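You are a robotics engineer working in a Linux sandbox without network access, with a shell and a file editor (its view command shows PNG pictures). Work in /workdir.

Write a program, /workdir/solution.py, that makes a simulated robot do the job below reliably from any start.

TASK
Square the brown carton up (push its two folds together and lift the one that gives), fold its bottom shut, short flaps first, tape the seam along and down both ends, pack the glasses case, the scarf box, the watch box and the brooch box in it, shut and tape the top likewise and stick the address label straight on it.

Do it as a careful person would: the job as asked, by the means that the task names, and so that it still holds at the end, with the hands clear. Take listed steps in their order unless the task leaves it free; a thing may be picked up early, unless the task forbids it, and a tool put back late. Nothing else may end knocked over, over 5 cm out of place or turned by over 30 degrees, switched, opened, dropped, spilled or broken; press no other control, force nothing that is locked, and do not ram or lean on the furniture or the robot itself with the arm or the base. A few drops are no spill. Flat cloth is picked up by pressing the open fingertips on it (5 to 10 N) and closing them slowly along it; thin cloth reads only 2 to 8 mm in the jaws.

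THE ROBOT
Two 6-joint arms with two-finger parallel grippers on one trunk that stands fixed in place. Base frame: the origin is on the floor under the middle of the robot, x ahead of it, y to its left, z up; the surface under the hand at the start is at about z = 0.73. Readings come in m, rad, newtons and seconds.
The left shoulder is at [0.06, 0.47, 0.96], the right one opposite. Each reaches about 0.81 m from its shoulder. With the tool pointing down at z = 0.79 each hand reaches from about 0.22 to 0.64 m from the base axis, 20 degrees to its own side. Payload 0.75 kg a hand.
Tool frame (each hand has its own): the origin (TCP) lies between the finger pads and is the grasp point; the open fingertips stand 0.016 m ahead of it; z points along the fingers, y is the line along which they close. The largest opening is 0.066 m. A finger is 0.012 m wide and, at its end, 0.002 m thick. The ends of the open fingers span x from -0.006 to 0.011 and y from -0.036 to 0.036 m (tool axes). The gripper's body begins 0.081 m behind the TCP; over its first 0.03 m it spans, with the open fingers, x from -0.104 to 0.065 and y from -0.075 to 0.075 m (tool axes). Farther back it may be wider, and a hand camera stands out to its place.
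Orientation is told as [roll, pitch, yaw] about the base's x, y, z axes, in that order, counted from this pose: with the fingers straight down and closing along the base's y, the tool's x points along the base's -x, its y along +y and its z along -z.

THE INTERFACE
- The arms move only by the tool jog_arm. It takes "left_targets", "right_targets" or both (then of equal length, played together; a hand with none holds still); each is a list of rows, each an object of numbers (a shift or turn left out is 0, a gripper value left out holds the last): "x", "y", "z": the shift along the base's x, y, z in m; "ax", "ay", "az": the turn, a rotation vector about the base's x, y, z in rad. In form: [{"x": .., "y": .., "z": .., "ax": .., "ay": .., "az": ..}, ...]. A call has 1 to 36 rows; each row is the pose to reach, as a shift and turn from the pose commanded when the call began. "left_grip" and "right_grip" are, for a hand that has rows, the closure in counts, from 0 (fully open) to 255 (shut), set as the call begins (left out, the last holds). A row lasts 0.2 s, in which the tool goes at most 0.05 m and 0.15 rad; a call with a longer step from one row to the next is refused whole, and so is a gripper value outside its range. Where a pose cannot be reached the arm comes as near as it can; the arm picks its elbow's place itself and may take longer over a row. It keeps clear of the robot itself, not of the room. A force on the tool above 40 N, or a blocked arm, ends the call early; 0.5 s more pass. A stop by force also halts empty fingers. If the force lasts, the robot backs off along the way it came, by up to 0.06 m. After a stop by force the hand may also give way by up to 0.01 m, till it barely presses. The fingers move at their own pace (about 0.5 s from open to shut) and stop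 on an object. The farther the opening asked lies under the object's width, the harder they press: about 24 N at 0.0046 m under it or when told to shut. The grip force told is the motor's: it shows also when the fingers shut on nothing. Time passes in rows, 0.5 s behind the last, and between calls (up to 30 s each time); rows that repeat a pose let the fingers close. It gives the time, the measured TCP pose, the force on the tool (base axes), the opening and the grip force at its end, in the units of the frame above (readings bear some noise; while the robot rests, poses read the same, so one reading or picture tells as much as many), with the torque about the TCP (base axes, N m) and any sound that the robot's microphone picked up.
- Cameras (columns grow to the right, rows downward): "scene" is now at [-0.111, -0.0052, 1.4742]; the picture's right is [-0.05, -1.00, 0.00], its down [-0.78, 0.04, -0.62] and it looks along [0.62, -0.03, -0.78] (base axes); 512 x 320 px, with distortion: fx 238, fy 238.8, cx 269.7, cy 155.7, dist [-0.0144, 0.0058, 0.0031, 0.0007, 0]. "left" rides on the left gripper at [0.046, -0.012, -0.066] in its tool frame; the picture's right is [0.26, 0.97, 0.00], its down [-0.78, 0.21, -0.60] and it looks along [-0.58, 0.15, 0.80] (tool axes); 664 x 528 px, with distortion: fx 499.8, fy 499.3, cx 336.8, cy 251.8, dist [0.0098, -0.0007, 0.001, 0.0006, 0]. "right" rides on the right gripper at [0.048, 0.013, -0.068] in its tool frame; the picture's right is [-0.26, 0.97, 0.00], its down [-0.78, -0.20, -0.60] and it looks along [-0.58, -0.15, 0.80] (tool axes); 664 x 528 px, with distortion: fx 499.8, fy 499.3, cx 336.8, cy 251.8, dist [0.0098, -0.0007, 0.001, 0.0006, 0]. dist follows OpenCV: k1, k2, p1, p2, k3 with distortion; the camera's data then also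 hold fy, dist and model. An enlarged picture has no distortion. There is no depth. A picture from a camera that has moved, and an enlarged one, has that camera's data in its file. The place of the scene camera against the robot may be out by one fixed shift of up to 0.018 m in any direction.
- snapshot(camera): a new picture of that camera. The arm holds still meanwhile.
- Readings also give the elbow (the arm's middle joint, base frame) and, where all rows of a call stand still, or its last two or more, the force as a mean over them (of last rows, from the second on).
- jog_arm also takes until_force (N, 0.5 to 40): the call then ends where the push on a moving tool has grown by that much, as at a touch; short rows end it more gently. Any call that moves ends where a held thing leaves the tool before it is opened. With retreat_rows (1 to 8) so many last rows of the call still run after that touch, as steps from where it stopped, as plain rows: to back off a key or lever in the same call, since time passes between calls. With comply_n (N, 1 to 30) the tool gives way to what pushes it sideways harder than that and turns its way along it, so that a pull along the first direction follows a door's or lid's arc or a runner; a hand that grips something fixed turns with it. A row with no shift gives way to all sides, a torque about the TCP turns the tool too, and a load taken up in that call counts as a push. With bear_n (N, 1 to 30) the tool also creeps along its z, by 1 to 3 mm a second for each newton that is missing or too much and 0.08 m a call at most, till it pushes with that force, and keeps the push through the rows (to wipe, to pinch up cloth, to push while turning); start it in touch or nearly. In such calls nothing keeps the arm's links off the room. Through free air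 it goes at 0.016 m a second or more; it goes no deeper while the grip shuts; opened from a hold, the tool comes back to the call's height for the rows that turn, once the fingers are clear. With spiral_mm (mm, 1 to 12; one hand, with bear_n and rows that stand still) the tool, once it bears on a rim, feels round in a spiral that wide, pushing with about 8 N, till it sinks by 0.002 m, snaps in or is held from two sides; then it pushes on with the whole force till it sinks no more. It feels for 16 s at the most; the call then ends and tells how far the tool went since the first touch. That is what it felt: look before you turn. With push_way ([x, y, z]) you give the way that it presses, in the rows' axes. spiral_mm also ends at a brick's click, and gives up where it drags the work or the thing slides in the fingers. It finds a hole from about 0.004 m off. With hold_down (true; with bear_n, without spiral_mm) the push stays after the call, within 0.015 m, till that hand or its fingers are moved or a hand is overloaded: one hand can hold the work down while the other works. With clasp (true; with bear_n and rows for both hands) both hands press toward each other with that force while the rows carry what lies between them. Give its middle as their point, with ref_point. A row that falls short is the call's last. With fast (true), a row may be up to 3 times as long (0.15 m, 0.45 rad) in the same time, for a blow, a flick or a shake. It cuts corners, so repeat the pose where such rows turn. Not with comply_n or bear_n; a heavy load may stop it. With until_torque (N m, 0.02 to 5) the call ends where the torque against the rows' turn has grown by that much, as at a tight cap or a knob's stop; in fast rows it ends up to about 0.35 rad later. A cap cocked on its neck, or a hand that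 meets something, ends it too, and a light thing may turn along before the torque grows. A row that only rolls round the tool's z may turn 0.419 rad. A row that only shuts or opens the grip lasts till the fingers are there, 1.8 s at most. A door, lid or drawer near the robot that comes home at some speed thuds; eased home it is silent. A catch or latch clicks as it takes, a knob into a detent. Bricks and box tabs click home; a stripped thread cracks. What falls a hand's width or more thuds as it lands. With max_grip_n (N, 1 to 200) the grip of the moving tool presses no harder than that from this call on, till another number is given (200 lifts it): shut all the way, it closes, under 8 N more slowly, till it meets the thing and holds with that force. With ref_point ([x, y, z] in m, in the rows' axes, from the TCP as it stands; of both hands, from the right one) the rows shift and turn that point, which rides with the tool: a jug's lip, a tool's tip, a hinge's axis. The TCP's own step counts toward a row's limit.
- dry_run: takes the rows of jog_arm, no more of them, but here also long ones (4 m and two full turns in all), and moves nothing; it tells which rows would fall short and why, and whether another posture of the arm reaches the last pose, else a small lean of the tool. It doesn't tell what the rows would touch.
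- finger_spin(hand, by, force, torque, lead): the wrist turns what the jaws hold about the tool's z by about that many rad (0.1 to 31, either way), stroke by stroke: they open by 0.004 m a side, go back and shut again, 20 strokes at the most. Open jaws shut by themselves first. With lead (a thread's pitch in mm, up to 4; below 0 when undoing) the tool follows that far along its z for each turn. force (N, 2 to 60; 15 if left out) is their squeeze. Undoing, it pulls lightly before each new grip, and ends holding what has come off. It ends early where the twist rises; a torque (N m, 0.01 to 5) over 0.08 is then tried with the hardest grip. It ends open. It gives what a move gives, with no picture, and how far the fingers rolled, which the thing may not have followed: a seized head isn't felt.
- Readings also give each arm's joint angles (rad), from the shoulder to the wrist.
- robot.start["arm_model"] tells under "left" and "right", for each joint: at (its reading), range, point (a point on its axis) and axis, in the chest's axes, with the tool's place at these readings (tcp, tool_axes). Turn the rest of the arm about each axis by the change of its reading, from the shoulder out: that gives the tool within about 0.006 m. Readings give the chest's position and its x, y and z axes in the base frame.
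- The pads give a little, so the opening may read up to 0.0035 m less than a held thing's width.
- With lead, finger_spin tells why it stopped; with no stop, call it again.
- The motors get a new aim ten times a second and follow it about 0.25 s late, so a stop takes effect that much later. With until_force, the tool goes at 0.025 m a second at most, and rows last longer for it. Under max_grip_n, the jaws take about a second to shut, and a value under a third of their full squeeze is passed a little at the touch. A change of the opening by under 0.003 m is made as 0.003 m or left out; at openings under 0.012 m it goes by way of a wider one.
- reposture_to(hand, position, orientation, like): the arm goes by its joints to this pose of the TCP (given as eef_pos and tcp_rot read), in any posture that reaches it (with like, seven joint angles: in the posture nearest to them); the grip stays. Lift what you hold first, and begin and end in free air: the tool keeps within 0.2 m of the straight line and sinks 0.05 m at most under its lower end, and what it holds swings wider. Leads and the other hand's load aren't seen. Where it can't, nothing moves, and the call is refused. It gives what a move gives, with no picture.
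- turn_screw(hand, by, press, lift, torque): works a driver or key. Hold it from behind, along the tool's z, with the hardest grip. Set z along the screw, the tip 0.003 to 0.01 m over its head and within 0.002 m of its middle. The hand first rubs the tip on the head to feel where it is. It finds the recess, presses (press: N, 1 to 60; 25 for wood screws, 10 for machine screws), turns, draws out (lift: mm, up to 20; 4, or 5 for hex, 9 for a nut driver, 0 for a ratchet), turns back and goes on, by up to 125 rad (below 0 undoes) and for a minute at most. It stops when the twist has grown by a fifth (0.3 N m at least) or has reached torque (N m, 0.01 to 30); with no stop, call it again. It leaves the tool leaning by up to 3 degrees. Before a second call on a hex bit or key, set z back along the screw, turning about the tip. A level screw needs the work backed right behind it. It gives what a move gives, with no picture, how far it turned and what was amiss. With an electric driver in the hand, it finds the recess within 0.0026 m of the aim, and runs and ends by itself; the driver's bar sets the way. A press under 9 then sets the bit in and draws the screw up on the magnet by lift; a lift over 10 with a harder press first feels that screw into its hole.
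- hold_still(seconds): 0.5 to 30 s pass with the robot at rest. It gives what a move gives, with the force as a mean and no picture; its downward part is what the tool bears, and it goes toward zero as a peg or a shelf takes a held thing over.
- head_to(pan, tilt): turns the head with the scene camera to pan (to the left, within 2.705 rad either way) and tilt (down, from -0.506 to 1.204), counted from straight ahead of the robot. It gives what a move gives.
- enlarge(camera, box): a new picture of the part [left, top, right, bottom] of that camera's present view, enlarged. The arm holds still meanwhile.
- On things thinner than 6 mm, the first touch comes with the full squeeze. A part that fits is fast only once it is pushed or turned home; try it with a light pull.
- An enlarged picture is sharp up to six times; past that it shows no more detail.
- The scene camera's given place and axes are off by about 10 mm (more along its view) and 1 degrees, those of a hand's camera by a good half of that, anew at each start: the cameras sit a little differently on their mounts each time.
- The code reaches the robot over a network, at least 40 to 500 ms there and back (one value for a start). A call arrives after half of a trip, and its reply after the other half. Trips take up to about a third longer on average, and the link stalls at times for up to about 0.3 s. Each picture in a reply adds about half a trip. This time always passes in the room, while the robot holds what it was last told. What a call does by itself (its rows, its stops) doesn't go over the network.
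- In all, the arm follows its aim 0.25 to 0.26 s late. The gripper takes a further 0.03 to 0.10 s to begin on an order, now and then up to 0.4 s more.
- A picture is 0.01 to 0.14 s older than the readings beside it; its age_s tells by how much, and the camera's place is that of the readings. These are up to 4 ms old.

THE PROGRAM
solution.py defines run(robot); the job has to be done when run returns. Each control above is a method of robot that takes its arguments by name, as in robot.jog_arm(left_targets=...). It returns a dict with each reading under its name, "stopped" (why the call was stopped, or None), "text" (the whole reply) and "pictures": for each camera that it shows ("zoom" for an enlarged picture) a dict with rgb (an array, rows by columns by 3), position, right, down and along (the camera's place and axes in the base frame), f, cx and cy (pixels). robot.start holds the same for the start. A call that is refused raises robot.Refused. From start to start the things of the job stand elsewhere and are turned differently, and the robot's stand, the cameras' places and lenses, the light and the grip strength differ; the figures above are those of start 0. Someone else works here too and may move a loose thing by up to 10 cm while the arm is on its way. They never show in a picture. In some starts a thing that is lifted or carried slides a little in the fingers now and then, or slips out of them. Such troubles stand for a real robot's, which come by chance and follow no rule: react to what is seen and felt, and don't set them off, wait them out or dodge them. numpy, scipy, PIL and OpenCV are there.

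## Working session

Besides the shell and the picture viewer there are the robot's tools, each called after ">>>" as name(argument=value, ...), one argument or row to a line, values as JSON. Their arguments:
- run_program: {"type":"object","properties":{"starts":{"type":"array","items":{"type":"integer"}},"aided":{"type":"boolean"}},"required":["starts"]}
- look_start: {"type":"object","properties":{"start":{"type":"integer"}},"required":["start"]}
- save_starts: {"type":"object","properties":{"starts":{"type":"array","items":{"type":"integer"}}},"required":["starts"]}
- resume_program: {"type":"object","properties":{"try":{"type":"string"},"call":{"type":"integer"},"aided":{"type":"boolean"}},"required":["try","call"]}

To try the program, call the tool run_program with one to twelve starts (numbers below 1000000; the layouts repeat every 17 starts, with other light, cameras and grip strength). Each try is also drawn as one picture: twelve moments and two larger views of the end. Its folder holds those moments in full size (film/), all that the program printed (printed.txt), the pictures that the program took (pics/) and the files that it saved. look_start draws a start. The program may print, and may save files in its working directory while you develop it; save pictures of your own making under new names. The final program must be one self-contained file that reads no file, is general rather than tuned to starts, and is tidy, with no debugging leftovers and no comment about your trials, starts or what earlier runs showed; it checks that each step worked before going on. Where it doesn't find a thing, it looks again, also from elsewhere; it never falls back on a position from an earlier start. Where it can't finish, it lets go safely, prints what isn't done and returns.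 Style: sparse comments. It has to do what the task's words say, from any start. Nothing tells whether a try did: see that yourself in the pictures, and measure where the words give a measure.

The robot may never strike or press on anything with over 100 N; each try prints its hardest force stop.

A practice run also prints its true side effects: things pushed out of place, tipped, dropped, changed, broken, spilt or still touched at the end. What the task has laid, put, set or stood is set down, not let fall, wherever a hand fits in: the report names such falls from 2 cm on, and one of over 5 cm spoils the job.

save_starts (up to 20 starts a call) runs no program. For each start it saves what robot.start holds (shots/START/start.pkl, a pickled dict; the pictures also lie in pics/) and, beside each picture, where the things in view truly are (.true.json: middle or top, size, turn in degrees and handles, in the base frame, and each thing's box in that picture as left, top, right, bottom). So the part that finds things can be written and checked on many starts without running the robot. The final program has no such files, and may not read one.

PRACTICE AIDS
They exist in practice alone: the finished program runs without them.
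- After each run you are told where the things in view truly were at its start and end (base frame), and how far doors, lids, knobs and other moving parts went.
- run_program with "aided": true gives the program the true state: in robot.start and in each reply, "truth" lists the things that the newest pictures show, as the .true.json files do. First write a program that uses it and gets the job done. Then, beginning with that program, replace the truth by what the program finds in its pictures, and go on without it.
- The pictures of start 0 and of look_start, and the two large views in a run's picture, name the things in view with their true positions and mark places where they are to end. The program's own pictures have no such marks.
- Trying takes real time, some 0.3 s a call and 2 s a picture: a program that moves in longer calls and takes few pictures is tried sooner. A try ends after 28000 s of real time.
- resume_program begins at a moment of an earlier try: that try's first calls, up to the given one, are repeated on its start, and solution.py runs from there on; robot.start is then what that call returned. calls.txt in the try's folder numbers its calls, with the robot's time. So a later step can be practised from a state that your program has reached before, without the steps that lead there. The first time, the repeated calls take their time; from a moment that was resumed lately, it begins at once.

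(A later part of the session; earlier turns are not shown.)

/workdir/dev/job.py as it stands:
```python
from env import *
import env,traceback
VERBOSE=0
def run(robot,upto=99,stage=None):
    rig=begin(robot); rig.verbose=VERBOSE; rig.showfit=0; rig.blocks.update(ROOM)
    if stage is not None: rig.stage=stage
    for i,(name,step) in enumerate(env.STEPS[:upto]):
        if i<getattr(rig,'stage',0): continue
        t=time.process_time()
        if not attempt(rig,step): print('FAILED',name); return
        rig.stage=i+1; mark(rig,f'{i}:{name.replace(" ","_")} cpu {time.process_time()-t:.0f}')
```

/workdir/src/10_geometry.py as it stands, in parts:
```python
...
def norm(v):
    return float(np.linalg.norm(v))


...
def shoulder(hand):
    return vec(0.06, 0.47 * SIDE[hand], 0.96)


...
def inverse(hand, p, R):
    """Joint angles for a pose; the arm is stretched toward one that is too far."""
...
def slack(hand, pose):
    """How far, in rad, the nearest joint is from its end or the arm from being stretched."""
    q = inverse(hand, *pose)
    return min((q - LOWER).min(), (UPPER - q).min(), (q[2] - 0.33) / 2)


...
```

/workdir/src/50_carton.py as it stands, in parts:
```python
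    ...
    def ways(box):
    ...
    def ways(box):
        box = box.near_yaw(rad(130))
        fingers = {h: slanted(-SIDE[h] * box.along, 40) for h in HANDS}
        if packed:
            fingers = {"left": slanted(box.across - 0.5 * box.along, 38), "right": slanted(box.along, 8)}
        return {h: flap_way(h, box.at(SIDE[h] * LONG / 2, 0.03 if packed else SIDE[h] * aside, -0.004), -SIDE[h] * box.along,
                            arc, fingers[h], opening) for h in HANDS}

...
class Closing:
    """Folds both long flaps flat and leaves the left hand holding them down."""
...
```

```bash
cd /workdir && cat > dev/step.py <<'E'
import job,env,traceback
from env import *
_follow=Rig.follow
def follow(rig,ways,*a,**k):
    for h,w in ways.items():
        p=min(w,key=lambda p:slack(h,p)); s=slack(h,p)
        if s<0:
            q=inverse(h,*p); over=(norm(p[0]-0.2*p[1][:,2]-shoulder(h))-0.6058)*1000
            print(f'\n   LIMIT {h} {s:.2f} q={q.round(2)} over={over:.0f}',[f'{f.name}:{f.lineno}' for f in traceback.extract_stack() if '/src/' in f.filename and '20_' not in f.filename][-2:])
    return _follow(rig,ways,*a,**k)
Rig.follow=follow
def run(robot):
    job.run(robot)
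E
```

```text
(no output)
```

>>> run_program(
  starts=[96,97,98,99,100,101,102,103,104,105,106,107],
  aided=true,
)

```text
start 96: the program ran to its end; ended at 1383 s after 739 calls; force stops 0; side effects: none; picture: runs/134_start96/film.png
truly, at the start (base frame, m): brown carton middle [0.487, -0.145, 0.732], turned -90.0 degrees; glasses case middle [0.448, 0.16, 0.748], turned 99.0 degrees; brown carton inside top [0.442, -0.145, 0.818], turned -90.0 degrees; scarf box middle [0.549, 0.12, 0.745], turned -71.0 degrees; watch box middle [0.34, 0.099, 0.75], turned -162.0 degrees; brooch box middle [0.35, 0.181, 0.744], turned 118.0 degrees; address label middle [0.65, 0.115, 0.805], turned -90.0 degrees; purple turntable middle [0.382, 0.655, 0.739], turned -90.0 degrees; brown carton left bottom flap middle [0.397, -0.11, 0.739], turned to 0.0 degrees (shut 90.0, open 0.0); brown carton front bottom flap middle [0.393, -0.145, 0.732], turned to 0.0 degrees (shut 90.0, open 0.0); slotted post middle [0.467, 0.89, 0.817], turned -90.0 degrees; brown carton back bottom flap middle [0.393, -0.315, 0.742], turned to 0.0 degrees (shut 90.0, open 0.0); slotted post middle [0.527, 0.89, 0.817], turned -90.0 degrees; brown carton left wall middle [0.487, -0.11, 0.739], turned to 2.0 degrees (shut 90.0, open 0.0); battery pack middle [0.392, 0.49, 0.753], turned -86.0 degrees; brown carton back wall middle [0.487, -0.315, 0.742], turned to 178.0 degrees (shut 90.0, open 0.0)
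truly, at the end (base frame, m): brown carton middle [0.391, -0.236, 0.782], turned 155.0 degrees; scarf box middle [0.378, -0.173, 0.752], turned 156.0 degrees; address label middle [0.453, -0.118, 0.835], turned -115.0 degrees; battery pack middle [0.392, 0.49, 0.753], turned -86.0 degrees; purple turntable middle [0.382, 0.655, 0.739], turned -90.0 degrees; red tape gun middle [0.506, -0.564, 0.759], turned 8.0 degrees; side rail middle [0.567, 0.512, 0.747], turned -90.0 degrees; side rail middle [0.567, 0.462, 0.747], turned -90.0 degrees; light bar middle [0.567, 0.411, 0.752], turned 0.0 degrees; bar rest middle [0.567, 0.4, 0.736], turned -90.0 degrees; light bar middle [0.567, 0.359, 0.752], turned 0.0 degrees; orange t-shirt middle [0.59, -0.809, 0.76], its own corners (two of the hem, then the upper outer ends) [[0.603, -0.843, 0.737], [0.607, -0.816, 0.731], [0.675, -0.751, 0.731], [0.489, -0.837, 0.731]], the middle of its top edge [0.572, -0.765, 0.732], 21% lying open; phone bridge middle [0.567, 0.295, 0.747], turned -90.0 degrees
truly, parts that move: brown carton left bottom flap turns from 90 (shut) to 0 (open) degrees: 0 at the start, 0 to 147.4 on the way, 89.7 at the end; brown carton front bottom flap turns from 90 (shut) to 0 (open) degrees: 0 at the start, -9.4 to 90.3 on the way, 90 at the end; brown carton back bottom flap turns from 90 (shut) to 0 (open) degrees: 0 at the start, -9.3 to 90.3 on the way, 90 at the end; brown carton left wall turns from 90 (shut) to 0 (open) degrees: 2 at the start, 2 to 135 on the way, 89.4 at the end; brown carton back wall turns from 90 (shut) to 0 (open) degrees: 178 at the start, 45 to 178 on the way, 90.6 at the end; brown carton right bottom flap turns from 90 (shut) to 0 (open) degrees: -0 at the start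, -0 to 146.9 on the way, 89.7 at the end; brown carton left top flap turns from 90 (shut) to 0 (open) degrees: 0 at the start, -1.4 to 126.2 on the way, 90 at the end; brown carton front top flap turns from 90 (shut) to 0 (open) degrees: 0 at the start, -84.3 to 90.3 on the way, 90 at the end
MARK 12:stick_the_label_on cpu 4 call 739 t=1383.2
label 0.98091304 [7.951 3.165 0.   ] 0.7221672232874952

start 97: the program ran to its end; ended at 1312 s after 799 calls; force stops 0; side effects: none; picture: runs/134_start97/film.png
truly, at the start (base frame, m): brown carton middle [0.526, -0.181, 0.732], turned -92.0 degrees; glasses case middle [0.4, 0.048, 0.748], turned -96.0 degrees; brown carton inside top [0.481, -0.18, 0.818], turned -92.0 degrees; scarf box middle [0.484, 0.027, 0.745], turned -84.0 degrees; watch box middle [0.38, 0.186, 0.75], turned -165.0 degrees; brooch box middle [0.299, 0.089, 0.744], turned -105.0 degrees; address label middle [0.593, 0.072, 0.805], turned -73.0 degrees; brown carton front bottom flap middle [0.432, -0.178, 0.732], turned to 0.0 degrees (shut 90.0, open 0.0); brown carton left bottom flap middle [0.437, -0.143, 0.739], turned to 0.0 degrees (shut 90.0, open 0.0); brown carton back bottom flap middle [0.426, -0.348, 0.742], turned to 0.0 degrees (shut 90.0, open 0.0); brown carton left wall middle [0.527, -0.146, 0.739], turned to 2.0 degrees (shut 90.0, open 0.0); brown carton back wall middle [0.519, -0.351, 0.742], turned to 178.0 degrees (shut 90.0, open 0.0); brown carton left top flap middle [0.617, -0.149, 0.739], turned to 0.0 degrees (shut 90.0, open 0.0); brown carton front top flap middle [0.619, -0.185, 0.732], turned to 0.0 degrees (shut 90.0, open 0.0); brown carton back top flap middle [0.613, -0.354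, 0.742], turned to 0.0 degrees (shut 90.0, open 0.0); phone bridge middle [0.517, 0.245, 0.747], turned -90.0 degrees
truly, at the end (base frame, m): brown carton middle [0.386, -0.24, 0.782], turned 152.0 degrees; scarf box middle [0.369, -0.179, 0.752], turned 153.0 degrees; address label middle [0.445, -0.128, 0.835], turned -117.0 degrees; battery pack middle [0.342, 0.44, 0.753], turned -86.0 degrees; purple turntable middle [0.332, 0.605, 0.739], turned -90.0 degrees; red tape gun middle [0.482, -0.599, 0.759], turned 9.0 degrees; side rail middle [0.517, 0.462, 0.747], turned -90.0 degrees; side rail middle [0.517, 0.412, 0.747], turned -90.0 degrees; light bar middle [0.517, 0.361, 0.752], turned 0.0 degrees; bar rest middle [0.517, 0.35, 0.736], turned -90.0 degrees; light bar middle [0.517, 0.309, 0.752], turned 0.0 degrees; slotted post middle [0.417, 0.84, 0.817], turned -90.0 degrees; orange t-shirt middle [0.54, -0.859, 0.76], its own corners (two of the hem, then the upper outer ends) [[0.553, -0.893, 0.737], [0.557, -0.866, 0.731], [0.625, -0.801, 0.731], [0.439, -0.887, 0.731]], the middle of its top edge [0.522, -0.815, 0.732], 21% lying open; phone bridge middle [0.517, 0.245, 0.747], turned -90.0 degrees; slotted post middle [0.477, 0.84, 0.817], turned -90.0 degrees
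truly, parts that move: brown carton front bottom flap turns from 90 (shut) to 0 (open) degrees: 0 at the start, -2.3 to 90.3 on the way, 90 at the end; brown carton left bottom flap turns from 90 (shut) to 0 (open) degrees: 0 at the start, 0 to 148.2 on the way, 89.7 at the end; brown carton back bottom flap turns from 90 (shut) to 0 (open) degrees: 0 at the start, -3.3 to 90.3 on the way, 90 at the end; brown carton left wall turns from 90 (shut) to 0 (open) degrees: 2 at the start, 2 to 135 on the way, 87.9 at the end; brown carton back wall turns from 90 (shut) to 0 (open) degrees: 178 at the start, 45 to 178 on the way, 92.1 at the end; brown carton left top flap turns from 90 (shut) to 0 (open) degrees: 0 at the start, 0 to 126.2 on the way, 90 at the end; brown carton front top flap turns from 90 (shut) to 0 (open) degrees: 0 at the start, -82.7 to 90.3 on the way, 90 at the end; brown carton back top flap turns from 90 (shut) to 0 (open) degrees: 0 at the start, -82.4 to 90.3 on the way, 90.2 at the end
MARK 12:stick_the_label_on cpu 4 call 799 t=1311.9
label 0.99139744 [ 2.76 -1.73  0.  ] -0.001374217809340304

start 98: the program ran to its end; ended at 1197 s after 766 calls; force stops 0; side effects: none; picture: runs/134_start98/film.png
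truly, at the start (base frame, m): brown carton middle [0.479, -0.192, 0.732], turned -76.0 degrees; glasses case middle [0.482, 0.044, 0.748], turned -85.0 degrees; brown carton inside top [0.436, -0.203, 0.818], turned -76.0 degrees; scarf box middle [0.558, 0.075, 0.745], turned -90.0 degrees; watch box middle [0.37, 0.037, 0.75], turned 113.0 degrees; brooch box middle [0.414, 0.269, 0.744], turned 5.0 degrees; address label middle [0.659, 0.137, 0.805], turned -87.0 degrees; brown carton front bottom flap middle [0.388, -0.215, 0.732], turned to 0.0 degrees (shut 90.0, open 0.0); brown carton left bottom flap middle [0.383, -0.18, 0.739], turned to 0.0 degrees (shut 90.0, open 0.0); brown carton back bottom flap middle [0.43, -0.379, 0.742], turned to 0.0 degrees (shut 90.0, open 0.0); brown carton left wall middle [0.47, -0.158, 0.739], turned to 2.0 degrees (shut 90.0, open 0.0); brown carton back wall middle [0.521, -0.356, 0.742], turned to 178.0 degrees (shut 90.0, open 0.0); brown carton front top flap middle [0.57, -0.169, 0.732], turned to 0.0 degrees (shut 90.0, open 0.0); brown carton left top flap middle [0.557, -0.135, 0.739], turned to 0.0 degrees (shut 90.0, open 0.0); brown carton back top flap middle [0.612, -0.333, 0.742], turned to 0.0 degrees (shut 90.0, open 0.0); leaflet middle [0.78, -0.237, 0.863], turned -91.0 degrees
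truly, at the end (base frame, m): brown carton middle [0.382, -0.235, 0.782], turned 152.0 degrees; brown carton inside top [0.422, -0.158, 0.738], turned 152.0 degrees; scarf box middle [0.368, -0.175, 0.752], turned 154.0 degrees; address label middle [0.442, -0.122, 0.835], turned -117.0 degrees; battery pack middle [0.392, 0.49, 0.753], turned -86.0 degrees; purple turntable middle [0.382, 0.655, 0.739], turned -90.0 degrees; red tape gun middle [0.508, -0.579, 0.759], turned 8.0 degrees; side rail middle [0.567, 0.512, 0.747], turned -90.0 degrees; side rail middle [0.567, 0.462, 0.747], turned -90.0 degrees; light bar middle [0.567, 0.411, 0.752], turned 0.0 degrees; bar rest middle [0.567, 0.4, 0.736], turned -90.0 degrees; light bar middle [0.567, 0.359, 0.752], turned 0.0 degrees; phone bridge middle [0.567, 0.295, 0.747], turned -90.0 degrees; orange t-shirt middle [0.59, -0.809, 0.76], its own corners (two of the hem, then the upper outer ends) [[0.604, -0.843, 0.737], [0.607, -0.816, 0.731], [0.675, -0.751, 0.731], [0.489, -0.837, 0.731]], the middle of its top edge [0.572, -0.765, 0.732], 21% lying open
truly, parts that move: brown carton front bottom flap turns from 90 (shut) to 0 (open) degrees: 0 at the start, -3.3 to 90.3 on the way, 90 at the end; brown carton left bottom flap turns from 90 (shut) to 0 (open) degrees: 0 at the start, 0 to 147.8 on the way, 89.7 at the end; brown carton back bottom flap turns from 90 (shut) to 0 (open) degrees: 0 at the start, -4.5 to 90.3 on the way, 90 at the end; brown carton left wall turns from 90 (shut) to 0 (open) degrees: 2 at the start, 2 to 135 on the way, 87.8 at the end; brown carton back wall turns from 90 (shut) to 0 (open) degrees: 178 at the start, 45 to 178 on the way, 92.2 at the end; brown carton front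 top flap turns from 90 (shut) to 0 (open) degrees: 0 at the start, -84.2 to 90.3 on the way, 90.1 at the end; brown carton left top flap turns from 90 (shut) to 0 (open) degrees: 0 at the start, -1.5 to 126.2 on the way, 90 at the end; brown carton back top flap turns from 90 (shut) to 0 (open) degrees: 0 at the start, -82.2 to 90.3 on the way, 90.2 at the end
MARK 12:stick_the_label_on cpu 4 call 766 t=1196.9
label 0.991453 [ 0.097 -0.38   0.   ] 0.10190101148996794

start 99: the program ran to its end; ended at 2373 s after 1592 calls; force stops 0; side effects: none; picture: runs/134_start99/film.png
truly, at the start (base frame, m): brown carton middle [0.446, -0.089, 0.732], turned -91.0 degrees; glasses case middle [0.403, 0.155, 0.748], turned -89.0 degrees; brown carton inside top [0.402, -0.088, 0.818], turned -91.0 degrees; scarf box middle [0.5, 0.124, 0.745], turned -100.0 degrees; watch box middle [0.316, 0.108, 0.75], turned 19.0 degrees; brooch box middle [0.373, 0.298, 0.744], turned 133.0 degrees; address label middle [0.637, 0.143, 0.805], turned -112.0 degrees; brown carton front bottom flap middle [0.352, -0.087, 0.732], turned to 0.0 degrees (shut 90.0, open 0.0); brown carton left bottom flap middle [0.357, -0.052, 0.739], turned to 0.0 degrees (shut 90.0, open 0.0); brown carton back bottom flap middle [0.349, -0.257, 0.742], turned to 0.0 degrees (shut 90.0, open 0.0); brown carton left wall middle [0.447, -0.054, 0.739], turned to 2.0 degrees (shut 90.0, open 0.0); brown carton back wall middle [0.443, -0.259, 0.742], turned to 178.0 degrees (shut 90.0, open 0.0); phone bridge middle [0.517, 0.345, 0.747], turned -90.0 degrees; brown carton left top flap middle [0.537, -0.055, 0.739], turned to 0.0 degrees (shut 90.0, open 0.0); brown carton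 front top flap middle [0.54, -0.091, 0.732], turned to 0.0 degrees (shut 90.0, open 0.0); light bar middle [0.517, 0.409, 0.752], turned 0.0 degrees
truly, at the end (base frame, m): brown carton middle [0.39, -0.236, 0.782], turned 153.0 degrees; brooch box middle [0.519, -0.156, 0.751], turned 154.0 degrees; address label middle [0.443, -0.12, 0.835], turned -117.0 degrees; battery pack middle [0.342, 0.54, 0.753], turned -86.0 degrees; side rail middle [0.517, 0.512, 0.747], turned -90.0 degrees; light bar middle [0.517, 0.461, 0.752], turned 0.0 degrees; side rail middle [0.517, 0.562, 0.747], turned -90.0 degrees; purple turntable middle [0.332, 0.705, 0.739], turned -90.0 degrees; light bar middle [0.517, 0.409, 0.752], turned 0.0 degrees; bar rest middle [0.517, 0.45, 0.736], turned -90.0 degrees; orange t-shirt middle [0.54, -0.759, 0.76], its own corners (two of the hem, then the upper outer ends) [[0.553, -0.793, 0.737], [0.557, -0.766, 0.731], [0.625, -0.701, 0.731], [0.439, -0.787, 0.731]], the middle of its top edge [0.522, -0.715, 0.732], 21% lying open; phone bridge middle [0.517, 0.345, 0.747], turned -90.0 degrees; red tape gun middle [0.563, -0.453, 0.759], turned 20.0 degrees
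truly, parts that move: brown carton front bottom flap turns from 90 (shut) to 0 (open) degrees: 0 at the start, -0.6 to 90.3 on the way, 90 at the end; brown carton left bottom flap turns from 90 (shut) to 0 (open) degrees: 0 at the start, 0 to 148.1 on the way, 89.7 at the end; brown carton back bottom flap turns from 90 (shut) to 0 (open) degrees: 0 at the start, -1.4 to 90.3 on the way, 90 at the end; brown carton left wall turns from 90 (shut) to 0 (open) degrees: 2 at the start, 2 to 135 on the way, 87.9 at the end; brown carton back wall turns from 90 (shut) to 0 (open) degrees: 178 at the start, 45 to 178 on the way, 92.1 at the end; brown carton left top flap turns from 90 (shut) to 0 (open) degrees: 0 at the start, 0 to 125.8 on the way, 90 at the end; brown carton front top flap turns from 90 (shut) to 0 (open) degrees: 0 at the start, -82.4 to 90.3 on the way, 88.8 at the end; brown carton right bottom flap turns from 90 (shut) to 0 (open) degrees: -0 at the start, -0 to 145.8 on the way, 89.7 at the end
MARK 12:stick_the_label_on cpu 4 call 1592 t=2373.4
label 0.9872903 [0.239 2.043 0.   ] -0.7289670513837677

start 100: the program ran to its end; ended at 1784 s after 977 calls; force stops 0; side effects: none; picture: runs/134_start100/film.png
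truly, at the start (base frame, m): brown carton middle [0.487, -0.145, 0.732], turned -90.0 degrees; glasses case middle [0.453, 0.105, 0.748], turned -89.0 degrees; brown carton inside top [0.442, -0.145, 0.818], turned -90.0 degrees; scarf box middle [0.55, 0.125, 0.745], turned 77.0 degrees; watch box middle [0.379, 0.24, 0.75], turned 13.0 degrees; brooch box middle [0.364, 0.044, 0.744], turned -54.0 degrees; address label middle [0.65, 0.115, 0.805], turned -90.0 degrees; brown carton left bottom flap middle [0.397, -0.11, 0.739], turned to 0.0 degrees (shut 90.0, open 0.0); brown carton front bottom flap middle [0.393, -0.145, 0.732], turned to 0.0 degrees (shut 90.0, open 0.0); brown carton left wall middle [0.487, -0.11, 0.739], turned to 2.0 degrees (shut 90.0, open 0.0); brown carton back bottom flap middle [0.393, -0.315, 0.742], turned to 0.0 degrees (shut 90.0, open 0.0); brown carton back wall middle [0.487, -0.315, 0.742], turned to 178.0 degrees (shut 90.0, open 0.0); brown carton left top flap middle [0.577, -0.11, 0.739], turned to 0.0 degrees (shut 90.0, open 0.0); brown carton front top flap middle [0.581, -0.145, 0.732], turned to 0.0 degrees (shut 90.0, open 0.0); phone bridge middle [0.567, 0.295, 0.747], turned -90.0 degrees; brown carton back top flap middle [0.581, -0.315, 0.742], turned to 0.0 degrees (shut 90.0, open 0.0)
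truly, at the end (base frame, m): brown carton middle [0.391, -0.23, 0.782], turned 155.0 degrees; brown carton inside top [0.428, -0.151, 0.738], turned 155.0 degrees; scarf box middle [0.372, -0.168, 0.752], turned 156.0 degrees; address label middle [0.441, -0.115, 0.835], turned -114.0 degrees; battery pack middle [0.392, 0.49, 0.753], turned -86.0 degrees; purple turntable middle [0.382, 0.655, 0.739], turned -90.0 degrees; red tape gun middle [0.509, -0.563, 0.759], turned 11.0 degrees; side rail middle [0.567, 0.512, 0.747], turned -90.0 degrees; side rail middle [0.567, 0.462, 0.747], turned -90.0 degrees; light bar middle [0.567, 0.411, 0.752], turned 0.0 degrees; bar rest middle [0.567, 0.4, 0.736], turned -90.0 degrees; light bar middle [0.567, 0.359, 0.752], turned 0.0 degrees; orange t-shirt middle [0.59, -0.809, 0.76], its own corners (two of the hem, then the upper outer ends) [[0.604, -0.843, 0.737], [0.607, -0.816, 0.731], [0.675, -0.751, 0.731], [0.489, -0.837, 0.731]], the middle of its top edge [0.572, -0.765, 0.732], 21% lying open; phone bridge middle [0.567, 0.295, 0.747], turned -90.0 degrees
truly, parts that move: brown carton left bottom flap turns from 90 (shut) to 0 (open) degrees: 0 at the start, 0 to 145.9 on the way, 89.7 at the end; brown carton front bottom flap turns from 90 (shut) to 0 (open) degrees: 0 at the start, -1.7 to 90.3 on the way, 90 at the end; brown carton left wall turns from 90 (shut) to 0 (open) degrees: 2 at the start, 2 to 135 on the way, 89 at the end; brown carton back bottom flap turns from 90 (shut) to 0 (open) degrees: 0 at the start, -2 to 90.3 on the way, 90 at the end; brown carton back wall turns from 90 (shut) to 0 (open) degrees: 178 at the start, 45 to 178 on the way, 91 at the end; brown carton left top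 flap turns from 90 (shut) to 0 (open) degrees: 0 at the start, -1.5 to 126.2 on the way, 90 at the end; brown carton front top flap turns from 90 (shut) to 0 (open) degrees: 0 at the start, -83.3 to 90.3 on the way, 89.9 at the end; brown carton back top flap turns from 90 (shut) to 0 (open) degrees: 0 at the start, -80.9 to 90.3 on the way, 90.2 at the end
MARK 12:stick_the_label_on cpu 4 call 977 t=1784.2
label 0.9872486 [-1.864 -0.825  0.   ] 0.34642340867776683

start 101: the program ran to its end; ended at 1599 s after 911 calls; force stops 0; side effects: none; picture: runs/134_start101/film.png
truly, at the start (base frame, m): brown carton middle [0.487, -0.145, 0.732], turned -90.0 degrees; glasses case middle [0.426, 0.251, 0.748], turned -81.0 degrees; brown carton inside top [0.442, -0.145, 0.818], turned -90.0 degrees; scarf box middle [0.557, 0.106, 0.745], turned 91.0 degrees; watch box middle [0.367, 0.055, 0.75], turned -88.0 degrees; brooch box middle [0.339, 0.245, 0.744], turned 41.0 degrees; address label middle [0.65, 0.115, 0.805], turned -90.0 degrees; brown carton left bottom flap middle [0.397, -0.11, 0.739], turned to 0.0 degrees (shut 90.0, open 0.0); brown carton front bottom flap middle [0.393, -0.145, 0.732], turned to 0.0 degrees (shut 90.0, open 0.0); phone bridge middle [0.567, 0.295, 0.747], turned -90.0 degrees; brown carton left wall middle [0.487, -0.11, 0.739], turned to 2.0 degrees (shut 90.0, open 0.0); brown carton back bottom flap middle [0.393, -0.315, 0.742], turned to 0.0 degrees (shut 90.0, open 0.0); light bar middle [0.567, 0.359, 0.752], turned 0.0 degrees; label feeder middle [0.676, 0.115, 0.767], turned -90.0 degrees; brown carton back wall middle [0.487, -0.315, 0.742], turned to 178.0 degrees (shut 90.0, open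 0.0); brown carton left top flap middle [0.577, -0.11, 0.739], turned to 0.0 degrees (shut 90.0, open 0.0)
truly, at the end (base frame, m): brown carton middle [0.394, -0.222, 0.782], turned 153.0 degrees; scarf box middle [0.375, -0.161, 0.752], turned -26.0 degrees; address label middle [0.451, -0.105, 0.835], turned -115.0 degrees; battery pack middle [0.392, 0.49, 0.753], turned -86.0 degrees; purple turntable middle [0.382, 0.655, 0.739], turned -90.0 degrees; red tape gun middle [0.509, -0.569, 0.759], turned 10.0 degrees; side rail middle [0.567, 0.512, 0.747], turned -90.0 degrees; side rail middle [0.567, 0.462, 0.747], turned -90.0 degrees; light bar middle [0.567, 0.411, 0.752], turned 0.0 degrees; bar rest middle [0.567, 0.4, 0.736], turned -90.0 degrees; light bar middle [0.567, 0.359, 0.752], turned 0.0 degrees; orange t-shirt middle [0.59, -0.809, 0.76], its own corners (two of the hem, then the upper outer ends) [[0.604, -0.843, 0.737], [0.607, -0.816, 0.731], [0.675, -0.751, 0.731], [0.489, -0.837, 0.731]], the middle of its top edge [0.572, -0.765, 0.732], 21% lying open; phone bridge middle [0.567, 0.295, 0.747], turned -90.0 degrees
truly, parts that move: brown carton left bottom flap turns from 90 (shut) to 0 (open) degrees: 0 at the start, 0 to 147.3 on the way, 89.7 at the end; brown carton front bottom flap turns from 90 (shut) to 0 (open) degrees: 0 at the start, -0.8 to 90.3 on the way, 90 at the end; brown carton left wall turns from 90 (shut) to 0 (open) degrees: 2 at the start, 2 to 135 on the way, 87.9 at the end; brown carton back bottom flap turns from 90 (shut) to 0 (open) degrees: 0 at the start, -1 to 90.3 on the way, 90 at the end; brown carton back wall turns from 90 (shut) to 0 (open) degrees: 178 at the start, 45 to 178 on the way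, 92.1 at the end; brown carton left top flap turns from 90 (shut) to 0 (open) degrees: 0 at the start, 0 to 126.2 on the way, 90 at the end; brown carton right bottom flap turns from 90 (shut) to 0 (open) degrees: -0 at the start, -0 to 147.8 on the way, 89.7 at the end; brown carton front top flap turns from 90 (shut) to 0 (open) degrees: 0 at the start, -83.1 to 90.3 on the way, 89.8 at the end
MARK 12:stick_the_label_on cpu 3 call 911 t=1599.3
label 0.98972553 [2.027 3.254 0.   ] 1.6529143681425549

start 102: the program ran to its end; ended at 1300 s after 826 calls; force stops 0; side effects: none; picture: runs/134_start102/film.png
truly, at the start (base frame, m): brown carton middle [0.343, -0.168, 0.732], turned -78.0 degrees; glasses case middle [0.329, 0.08, 0.748], turned -64.0 degrees; brown carton inside top [0.299, -0.177, 0.818], turned -78.0 degrees; scarf box middle [0.525, -0.018, 0.745], turned -105.0 degrees; watch box middle [0.261, 0.271, 0.75], turned 139.0 degrees; brooch box middle [0.442, 0.182, 0.744], turned 65.0 degrees; address label middle [0.556, 0.183, 0.805], turned -104.0 degrees; brown carton left wall middle [0.336, -0.134, 0.739], turned to 2.0 degrees (shut 90.0, open 0.0); brown carton left bottom flap middle [0.248, -0.152, 0.739], turned to 0.0 degrees (shut 90.0, open 0.0); brown carton left top flap middle [0.424, -0.115, 0.739], turned to 0.0 degrees (shut 90.0, open 0.0); brown carton front bottom flap middle [0.251, -0.187, 0.732], turned to 0.0 degrees (shut 90.0, open 0.0); brown carton front top flap middle [0.435, -0.148, 0.732], turned to 0.0 degrees (shut 90.0, open 0.0); brown carton back wall middle [0.378, -0.334, 0.742], turned to 178.0 degrees (shut 90.0, open 0.0); phone bridge middle [0.467, 0.295, 0.747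], turned -90.0 degrees; brown carton back bottom flap middle [0.286, -0.353, 0.742], turned to 0.0 degrees (shut 90.0, open 0.0); label feeder middle [0.581, 0.176, 0.767], turned -104.0 degrees
truly, at the end (base frame, m): brown carton middle [0.382, -0.233, 0.782], turned 155.0 degrees; scarf box middle [0.364, -0.171, 0.752], turned -24.0 degrees; brooch box middle [0.515, -0.157, 0.751], turned -117.0 degrees; address label middle [0.433, -0.117, 0.835], turned -115.0 degrees; battery pack middle [0.292, 0.49, 0.753], turned -86.0 degrees; side rail middle [0.467, 0.512, 0.747], turned -90.0 degrees; side rail middle [0.467, 0.462, 0.747], turned -90.0 degrees; purple turntable middle [0.282, 0.655, 0.739], turned -90.0 degrees; light bar middle [0.467, 0.411, 0.752], turned 0.0 degrees; bar rest middle [0.467, 0.4, 0.736], turned -90.0 degrees; light bar middle [0.467, 0.359, 0.752], turned 0.0 degrees; orange t-shirt middle [0.49, -0.809, 0.76], its own corners (two of the hem, then the upper outer ends) [[0.504, -0.843, 0.737], [0.507, -0.816, 0.731], [0.575, -0.751, 0.731], [0.389, -0.837, 0.731]], the middle of its top edge [0.472, -0.765, 0.732], 21% lying open; red tape gun middle [0.498, -0.509, 0.759], turned 15.0 degrees; phone bridge middle [0.467, 0.295, 0.747], turned -90.0 degrees
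truly, parts that move: brown carton left wall turns from 90 (shut) to 0 (open) degrees: 2 at the start, 2 to 135 on the way, 88.4 at the end; brown carton left bottom flap turns from 90 (shut) to 0 (open) degrees: 0 at the start, 0 to 148.1 on the way, 89.7 at the end; brown carton left top flap turns from 90 (shut) to 0 (open) degrees: 0 at the start, 0 to 124.8 on the way, 90 at the end; brown carton front bottom flap turns from 90 (shut) to 0 (open) degrees: 0 at the start, -1.5 to 90.3 on the way, 90 at the end; brown carton front top flap turns from 90 (shut) to 0 (open) degrees: 0 at the start, -81.3 to 90.3 on the way, 89.8 at the end; brown carton back wall turns from 90 (shut) to 0 (open) degrees: 178 at the start, 45 to 178 on the way, 91.6 at the end; brown carton back bottom flap turns from 90 (shut) to 0 (open) degrees: 0 at the start, -1.5 to 90.3 on the way, 90 at the end; brown carton back top flap turns from 90 (shut) to 0 (open) degrees: 0 at the start, -82.5 to 90.3 on the way, 90.2 at the end
MARK 12:stick_the_label_on cpu 4 call 826 t=1299.7
label 0.9956685 [-2.525  0.691  0.   ] -0.25555294652480454

start 103: the program ran to its end; ended at 880 s after 419 calls; force stops 0; side effects: none; picture: runs/134_start103/film.png
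truly, at the start (base frame, m): brown carton middle [0.437, -0.145, 0.732], turned -90.0 degrees; glasses case middle [0.403, 0.105, 0.748], turned -89.0 degrees; brown carton inside top [0.392, -0.145, 0.818], turned -90.0 degrees; scarf box middle [0.487, 0.105, 0.745], turned -92.0 degrees; watch box middle [0.303, 0.233, 0.75], turned -132.0 degrees; brooch box middle [0.282, 0.145, 0.744], turned -100.0 degrees; address label middle [0.6, 0.115, 0.805], turned -90.0 degrees; brown carton left bottom flap middle [0.347, -0.11, 0.739], turned to 0.0 degrees (shut 90.0, open 0.0); brown carton left wall middle [0.437, -0.11, 0.739], turned to 2.0 degrees (shut 90.0, open 0.0); brown carton front bottom flap middle [0.343, -0.145, 0.732], turned to 0.0 degrees (shut 90.0, open 0.0); phone bridge middle [0.517, 0.295, 0.747], turned -90.0 degrees; brown carton left top flap middle [0.527, -0.11, 0.739], turned to 0.0 degrees (shut 90.0, open 0.0); brown carton front top flap middle [0.531, -0.145, 0.732], turned to 0.0 degrees (shut 90.0, open 0.0); brown carton back bottom flap middle [0.343, -0.315, 0.742], turned to 0.0 degrees (shut 90.0, open 0.0); brown carton back wall middle [0.437, -0.315, 0.742], turned to 178.0 degrees (shut 90.0, open 0.0); light bar middle [0.517, 0.359, 0.752], turned 0.0 degrees
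truly, at the end (base frame, m): brown carton middle [0.398, -0.282, 0.782], turned 175.0 degrees; glasses case middle [0.397, 0.184, 0.748], turned -89.0 degrees; brown carton inside top [0.406, -0.196, 0.738], turned 175.0 degrees; scarf box middle [0.487, 0.105, 0.745], turned -92.0 degrees; watch box middle [0.303, 0.233, 0.75], turned -132.0 degrees; brooch box middle [0.282, 0.145, 0.744], turned -100.0 degrees; address label middle [0.6, 0.115, 0.805], turned -90.0 degrees; battery pack middle [0.342, 0.49, 0.753], turned -86.0 degrees; purple turntable middle [0.332, 0.655, 0.739], turned -90.0 degrees; red tape gun middle [0.457, -0.566, 0.759], turned 10.0 degrees; side rail middle [0.517, 0.512, 0.747], turned -90.0 degrees; side rail middle [0.517, 0.462, 0.747], turned -90.0 degrees; light bar middle [0.517, 0.411, 0.752], turned 0.0 degrees; bar rest middle [0.517, 0.4, 0.736], turned -90.0 degrees; light bar middle [0.517, 0.359, 0.752], turned 0.0 degrees; brown carton front top flap middle [0.395, -0.315, 0.861], turned to -49.8 degrees (shut 90.0, open 0.0)
truly, parts that move: brown carton left bottom flap turns from 90 (shut) to 0 (open) degrees: 0 at the start, 0 to 147.6 on the way, 89.7 at the end; brown carton left wall turns from 90 (shut) to 0 (open) degrees: 2 at the start, 2 to 135 on the way, 88.1 at the end; brown carton front bottom flap turns from 90 (shut) to 0 (open) degrees: 0 at the start, -3.8 to 90.3 on the way, 90 at the end; brown carton left top flap turns from 90 (shut) to 0 (open) degrees: 0 at the start, 0 to 0 on the way, 0 at the end; brown carton front top flap turns from 90 (shut) to 0 (open) degrees: 0 at the start, -84.7 to 4.1 on the way, -49.8 at the end; brown carton back bottom flap turns from 90 (shut) to 0 (open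) degrees: 0 at the start, -5.4 to 90.3 on the way, 90 at the end; brown carton back wall turns from 90 (shut) to 0 (open) degrees: 178 at the start, 45 to 178 on the way, 91.9 at the end; brown carton right bottom flap turns from 90 (shut) to 0 (open) degrees: -0 at the start, -0 to 148 on the way, 89.8 at the end
MARK 6:turn_it_upright cpu 2 call 305 t=568.2
FAILED spread the top's long flaps

start 104: the program ran to its end; ended at 1520 s after 802 calls; force stops 0; side effects: none; picture: runs/134_start104/film.png
truly, at the start (base frame, m): brown carton middle [0.438, -0.085, 0.732], turned -83.0 degrees; glasses case middle [0.473, 0.186, 0.748], turned -87.0 degrees; brown carton inside top [0.393, -0.09, 0.818], turned -83.0 degrees; scarf box middle [0.594, 0.141, 0.745], turned 84.0 degrees; watch box middle [0.358, 0.124, 0.75], turned -149.0 degrees; brooch box middle [0.435, 0.317, 0.744], turned -166.0 degrees; address label middle [0.686, 0.183, 0.805], turned -101.0 degrees; brown carton left bottom flap middle [0.344, -0.061, 0.739], turned to 0.0 degrees (shut 90.0, open 0.0); brown carton front bottom flap middle [0.344, -0.096, 0.732], turned to 0.0 degrees (shut 90.0, open 0.0); brown carton back bottom flap middle [0.364, -0.265, 0.742], turned to 0.0 degrees (shut 90.0, open 0.0); brown carton left wall middle [0.433, -0.05, 0.739], turned to 2.0 degrees (shut 90.0, open 0.0); phone bridge middle [0.567, 0.345, 0.747], turned -90.0 degrees; brown carton back wall middle [0.458, -0.254, 0.742], turned to 178.0 degrees (shut 90.0, open 0.0); brown carton left top flap middle [0.523, -0.04, 0.739], turned to 0.0 degrees (shut 90.0, open 0.0); brown carton front top flap middle [0.531, -0.074, 0.732], turned to 0.0 degrees (shut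 90.0, open 0.0); light bar middle [0.567, 0.409, 0.752], turned 0.0 degrees
truly, at the end (base frame, m): brown carton middle [0.373, -0.233, 0.782], turned 153.0 degrees; scarf box middle [0.361, -0.176, 0.752], turned -26.0 degrees; address label middle [0.435, -0.116, 0.835], turned -116.0 degrees; battery pack middle [0.392, 0.54, 0.753], turned -86.0 degrees; purple turntable middle [0.382, 0.705, 0.739], turned -90.0 degrees; side rail middle [0.567, 0.512, 0.747], turned -90.0 degrees; light bar middle [0.567, 0.461, 0.752], turned 0.0 degrees; side rail middle [0.567, 0.562, 0.747], turned -90.0 degrees; light bar middle [0.567, 0.409, 0.752], turned 0.0 degrees; bar rest middle [0.567, 0.45, 0.736], turned -90.0 degrees; phone bridge middle [0.567, 0.345, 0.747], turned -90.0 degrees; orange t-shirt middle [0.59, -0.759, 0.76], its own corners (two of the hem, then the upper outer ends) [[0.603, -0.793, 0.737], [0.607, -0.766, 0.731], [0.675, -0.701, 0.731], [0.489, -0.787, 0.731]], the middle of its top edge [0.572, -0.715, 0.732], 21% lying open; red tape gun middle [0.539, -0.449, 0.759], turned 21.0 degrees
truly, parts that move: brown carton left bottom flap turns from 90 (shut) to 0 (open) degrees: 0 at the start, 0 to 147.7 on the way, 89.7 at the end; brown carton front bottom flap turns from 90 (shut) to 0 (open) degrees: 0 at the start, -0.7 to 90.3 on the way, 90 at the end; brown carton back bottom flap turns from 90 (shut) to 0 (open) degrees: 0 at the start, -0.8 to 90.3 on the way, 90 at the end; brown carton left wall turns from 90 (shut) to 0 (open) degrees: 2 at the start, 2 to 135 on the way, 87.7 at the end; brown carton back wall turns from 90 (shut) to 0 (open) degrees: 178 at the start, 45 to 178 on the way, 92.3 at the end; brown carton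 left top flap turns from 90 (shut) to 0 (open) degrees: 0 at the start, -1.5 to 126.2 on the way, 90 at the end; brown carton front top flap turns from 90 (shut) to 0 (open) degrees: 0 at the start, -85.4 to 90.3 on the way, 90 at the end; brown carton right bottom flap turns from 90 (shut) to 0 (open) degrees: -0 at the start, -0 to 148.4 on the way, 89.8 at the end
MARK 12:stick_the_label_on cpu 4 call 802 t=1520.3
label 0.9830053 [5.002 3.143 0.   ] 0.32602996215901076

start 105: the program ran to its end; ended at 2098 s after 1245 calls; force stops 0; side effects: none; picture: runs/134_start105/film.png
truly, at the start (base frame, m): brown carton middle [0.487, -0.145, 0.732], turned -90.0 degrees; glasses case middle [0.453, 0.105, 0.748], turned -89.0 degrees; brown carton inside top [0.442, -0.145, 0.818], turned -90.0 degrees; scarf box middle [0.537, 0.105, 0.745], turned -92.0 degrees; watch box middle [0.367, 0.055, 0.75], turned -88.0 degrees; brooch box middle [0.39, 0.233, 0.744], turned 113.0 degrees; address label middle [0.65, 0.115, 0.805], turned -90.0 degrees; brown carton left bottom flap middle [0.397, -0.11, 0.739], turned to 0.0 degrees (shut 90.0, open 0.0); brown carton front bottom flap middle [0.393, -0.145, 0.732], turned to 0.0 degrees (shut 90.0, open 0.0); brown carton left wall middle [0.487, -0.11, 0.739], turned to 2.0 degrees (shut 90.0, open 0.0); brown carton back bottom flap middle [0.393, -0.315, 0.742], turned to 0.0 degrees (shut 90.0, open 0.0); phone bridge middle [0.567, 0.295, 0.747], turned -90.0 degrees; label feeder middle [0.676, 0.115, 0.767], turned -90.0 degrees; brown carton back wall middle [0.487, -0.315, 0.742], turned to 178.0 degrees (shut 90.0, open 0.0); brown carton left top flap middle [0.577, -0.11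, 0.739], turned to 0.0 degrees (shut 90.0, open 0.0); brown carton front top flap middle [0.581, -0.145, 0.732], turned to 0.0 degrees (shut 90.0, open 0.0)
truly, at the end (base frame, m): brown carton middle [0.386, -0.241, 0.782], turned 155.0 degrees; brown carton inside top [0.423, -0.162, 0.738], turned 155.0 degrees; scarf box middle [0.369, -0.183, 0.752], turned -26.0 degrees; address label middle [0.441, -0.121, 0.835], turned -114.0 degrees; battery pack middle [0.392, 0.49, 0.753], turned -86.0 degrees; purple turntable middle [0.382, 0.655, 0.739], turned -90.0 degrees; red tape gun middle [0.511, -0.563, 0.759], turned 10.0 degrees; side rail middle [0.567, 0.512, 0.747], turned -90.0 degrees; side rail middle [0.567, 0.462, 0.747], turned -90.0 degrees; light bar middle [0.567, 0.411, 0.752], turned 0.0 degrees; bar rest middle [0.567, 0.4, 0.736], turned -90.0 degrees; light bar middle [0.567, 0.359, 0.752], turned 0.0 degrees; phone bridge middle [0.567, 0.295, 0.747], turned -90.0 degrees; orange t-shirt middle [0.59, -0.809, 0.76], its own corners (two of the hem, then the upper outer ends) [[0.603, -0.843, 0.737], [0.607, -0.816, 0.731], [0.675, -0.751, 0.731], [0.489, -0.837, 0.731]], the middle of its top edge [0.572, -0.765, 0.732], 21% lying open
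truly, parts that move: brown carton left bottom flap turns from 90 (shut) to 0 (open) degrees: 0 at the start, 0 to 147.8 on the way, 89.7 at the end; brown carton front bottom flap turns from 90 (shut) to 0 (open) degrees: 0 at the start, -3.5 to 90.3 on the way, 90 at the end; brown carton left wall turns from 90 (shut) to 0 (open) degrees: 2 at the start, 2 to 135 on the way, 87.7 at the end; brown carton back bottom flap turns from 90 (shut) to 0 (open) degrees: 0 at the start, -5.2 to 90.3 on the way, 90 at the end; brown carton back wall turns from 90 (shut) to 0 (open) degrees: 178 at the start, 45 to 178 on the way, 92.3 at the end; brown carton left top flap turns from 90 (shut) to 0 (open) degrees: 0 at the start, -1.4 to 126.2 on the way, 90 at the end; brown carton front top flap turns from 90 (shut) to 0 (open) degrees: 0 at the start, -83.6 to 90.3 on the way, 90 at the end; brown carton right bottom flap turns from 90 (shut) to 0 (open) degrees: -0 at the start, -0 to 147.3 on the way, 89.7 at the end
MARK 12:stick_the_label_on cpu 5 call 1245 t=2098.2
label 0.9906643 [2.601 4.435 0.   ] 1.3631237304508537

start 106: the program ran to its end; ended at 1280 s after 766 calls; force stops 0; side effects: none; picture: runs/134_start106/film.png
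truly, at the start (base frame, m): brown carton middle [0.379, -0.094, 0.732], turned -95.0 degrees; glasses case middle [0.4, 0.134, 0.748], turned -91.0 degrees; brown carton inside top [0.335, -0.09, 0.818], turned -95.0 degrees; scarf box middle [0.497, 0.223, 0.745], turned 97.0 degrees; watch box middle [0.313, 0.092, 0.75], turned -47.0 degrees; brooch box middle [0.367, 0.29, 0.744], turned 105.0 degrees; address label middle [0.609, 0.095, 0.805], turned -60.0 degrees; brown carton left wall middle [0.382, -0.059, 0.739], turned to 2.0 degrees (shut 90.0, open 0.0); brown carton left bottom flap middle [0.293, -0.051, 0.739], turned to 0.0 degrees (shut 90.0, open 0.0); brown carton front bottom flap middle [0.286, -0.085, 0.732], turned to 0.0 degrees (shut 90.0, open 0.0); brown carton left top flap middle [0.472, -0.068, 0.739], turned to 0.0 degrees (shut 90.0, open 0.0); brown carton front top flap middle [0.472, -0.103, 0.732], turned to 0.0 degrees (shut 90.0, open 0.0); brown carton back wall middle [0.363, -0.264, 0.742], turned to 178.0 degrees (shut 90.0, open 0.0); brown carton back bottom flap middle [0.269, -0.255, 0.742], turned to 0.0 degrees (shut 90.0, open 0.0); phone bridge middle [0.517, 0.345, 0.747], turned -90.0 degrees; brown carton back top flap middle [0.456, -0.272, 0.742], turned to 0.0 degrees (shut 90.0, open 0.0)
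truly, at the end (base frame, m): brown carton middle [0.394, -0.238, 0.782], turned 155.0 degrees; scarf box middle [0.382, -0.182, 0.752], turned -24.0 degrees; address label middle [0.444, -0.122, 0.835], turned -115.0 degrees; battery pack middle [0.342, 0.54, 0.753], turned -86.0 degrees; side rail middle [0.517, 0.512, 0.747], turned -90.0 degrees; light bar middle [0.517, 0.461, 0.752], turned 0.0 degrees; side rail middle [0.517, 0.562, 0.747], turned -90.0 degrees; purple turntable middle [0.332, 0.705, 0.739], turned -90.0 degrees; light bar middle [0.517, 0.409, 0.752], turned 0.0 degrees; bar rest middle [0.517, 0.45, 0.736], turned -90.0 degrees; orange t-shirt middle [0.54, -0.759, 0.76], its own corners (two of the hem, then the upper outer ends) [[0.553, -0.793, 0.737], [0.557, -0.766, 0.731], [0.625, -0.701, 0.731], [0.439, -0.787, 0.731]], the middle of its top edge [0.522, -0.715, 0.732], 21% lying open; phone bridge middle [0.517, 0.345, 0.747], turned -90.0 degrees; red tape gun middle [0.55, -0.469, 0.759], turned 21.0 degrees
truly, parts that move: brown carton left wall turns from 90 (shut) to 0 (open) degrees: 2 at the start, 2 to 135 on the way, 88.4 at the end; brown carton left bottom flap turns from 90 (shut) to 0 (open) degrees: 0 at the start, 0 to 148.3 on the way, 89.7 at the end; brown carton front bottom flap turns from 90 (shut) to 0 (open) degrees: 0 at the start, -1.5 to 90.4 on the way, 90 at the end; brown carton left top flap turns from 90 (shut) to 0 (open) degrees: 0 at the start, 0 to 125.3 on the way, 90 at the end; brown carton front top flap turns from 90 (shut) to 0 (open) degrees: 0 at the start, -83.3 to 90.3 on the way, 90 at the end; brown carton back wall turns from 90 (shut) to 0 (open) degrees: 178 at the start, 45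 to 178 on the way, 91.6 at the end; brown carton back bottom flap turns from 90 (shut) to 0 (open) degrees: 0 at the start, -1.5 to 90.4 on the way, 90 at the end; brown carton back top flap turns from 90 (shut) to 0 (open) degrees: 0 at the start, -83 to 90.3 on the way, 90.3 at the end
MARK 12:stick_the_label_on cpu 3 call 766 t=1280.4
label 0.9907522 [-0.771  0.126  0.   ] -0.5494603278196372

start 107: the program ran to its end; ended at 1761 s after 1057 calls; force stops 0; side effects: none; picture: runs/134_start107/film.png
truly, at the start (base frame, m): brown carton middle [0.487, -0.145, 0.732], turned -90.0 degrees; glasses case middle [0.453, 0.105, 0.748], turned -89.0 degrees; brown carton inside top [0.442, -0.145, 0.818], turned -90.0 degrees; scarf box middle [0.537, 0.105, 0.745], turned -92.0 degrees; watch box middle [0.367, 0.055, 0.75], turned -88.0 degrees; brooch box middle [0.369, 0.221, 0.744], turned -39.0 degrees; address label middle [0.65, 0.115, 0.805], turned -90.0 degrees; brown carton left bottom flap middle [0.397, -0.11, 0.739], turned to 0.0 degrees (shut 90.0, open 0.0); brown carton front bottom flap middle [0.393, -0.145, 0.732], turned to 0.0 degrees (shut 90.0, open 0.0); brown carton left wall middle [0.487, -0.11, 0.739], turned to 2.0 degrees (shut 90.0, open 0.0); brown carton back bottom flap middle [0.393, -0.315, 0.742], turned to 0.0 degrees (shut 90.0, open 0.0); brown carton back wall middle [0.487, -0.315, 0.742], turned to 178.0 degrees (shut 90.0, open 0.0); brown carton left top flap middle [0.577, -0.11, 0.739], turned to 0.0 degrees (shut 90.0, open 0.0); brown carton front top flap middle [0.581, -0.145, 0.732], turned to 0.0 degrees (shut 90.0, open 0.0); phone bridge middle [0.567, 0.295, 0.747], turned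 -90.0 degrees; light bar middle [0.567, 0.359, 0.752], turned 0.0 degrees
truly, at the end (base frame, m): brown carton middle [0.388, -0.235, 0.782], turned 153.0 degrees; brown carton inside top [0.427, -0.158, 0.738], turned 153.0 degrees; scarf box middle [0.373, -0.176, 0.752], turned -26.0 degrees; address label middle [0.441, -0.12, 0.835], turned -117.0 degrees; battery pack middle [0.392, 0.49, 0.753], turned -86.0 degrees; purple turntable middle [0.382, 0.655, 0.739], turned -90.0 degrees; red tape gun middle [0.509, -0.57, 0.759], turned 9.0 degrees; side rail middle [0.567, 0.512, 0.747], turned -90.0 degrees; side rail middle [0.567, 0.462, 0.747], turned -90.0 degrees; light bar middle [0.567, 0.411, 0.752], turned 0.0 degrees; bar rest middle [0.567, 0.4, 0.736], turned -90.0 degrees; light bar middle [0.567, 0.359, 0.752], turned 0.0 degrees; phone bridge middle [0.567, 0.295, 0.747], turned -90.0 degrees; orange t-shirt middle [0.59, -0.809, 0.76], its own corners (two of the hem, then the upper outer ends) [[0.604, -0.843, 0.737], [0.607, -0.816, 0.731], [0.675, -0.751, 0.731], [0.489, -0.837, 0.731]], the middle of its top edge [0.572, -0.765, 0.732], 21% lying open
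truly, parts that move: brown carton left bottom flap turns from 90 (shut) to 0 (open) degrees: 0 at the start, 0 to 148.1 on the way, 89.7 at the end; brown carton front bottom flap turns from 90 (shut) to 0 (open) degrees: 0 at the start, -1.6 to 90.3 on the way, 90 at the end; brown carton left wall turns from 90 (shut) to 0 (open) degrees: 2 at the start, 2 to 135 on the way, 88.3 at the end; brown carton back bottom flap turns from 90 (shut) to 0 (open) degrees: 0 at the start, -1.7 to 90.3 on the way, 90 at the end; brown carton back wall turns from 90 (shut) to 0 (open) degrees: 178 at the start, 45 to 178 on the way, 91.7 at the end; brown carton left top flap turns from 90 (shut) to 0 (open) degrees: 0 at the start, -1.3 to 126.2 on the way, 90 at the end; brown carton front top flap turns from 90 (shut) to 0 (open) degrees: 0 at the start, -83.3 to 90.3 on the way, 89.7 at the end; brown carton right bottom flap turns from 90 (shut) to 0 (open) degrees: -0 at the start, -0 to 147.9 on the way, 89.7 at the end
MARK 12:stick_the_label_on cpu 4 call 1057 t=1760.7
label 0.9894686 [-2.206  0.191  0.   ] -0.3563393445099088
```

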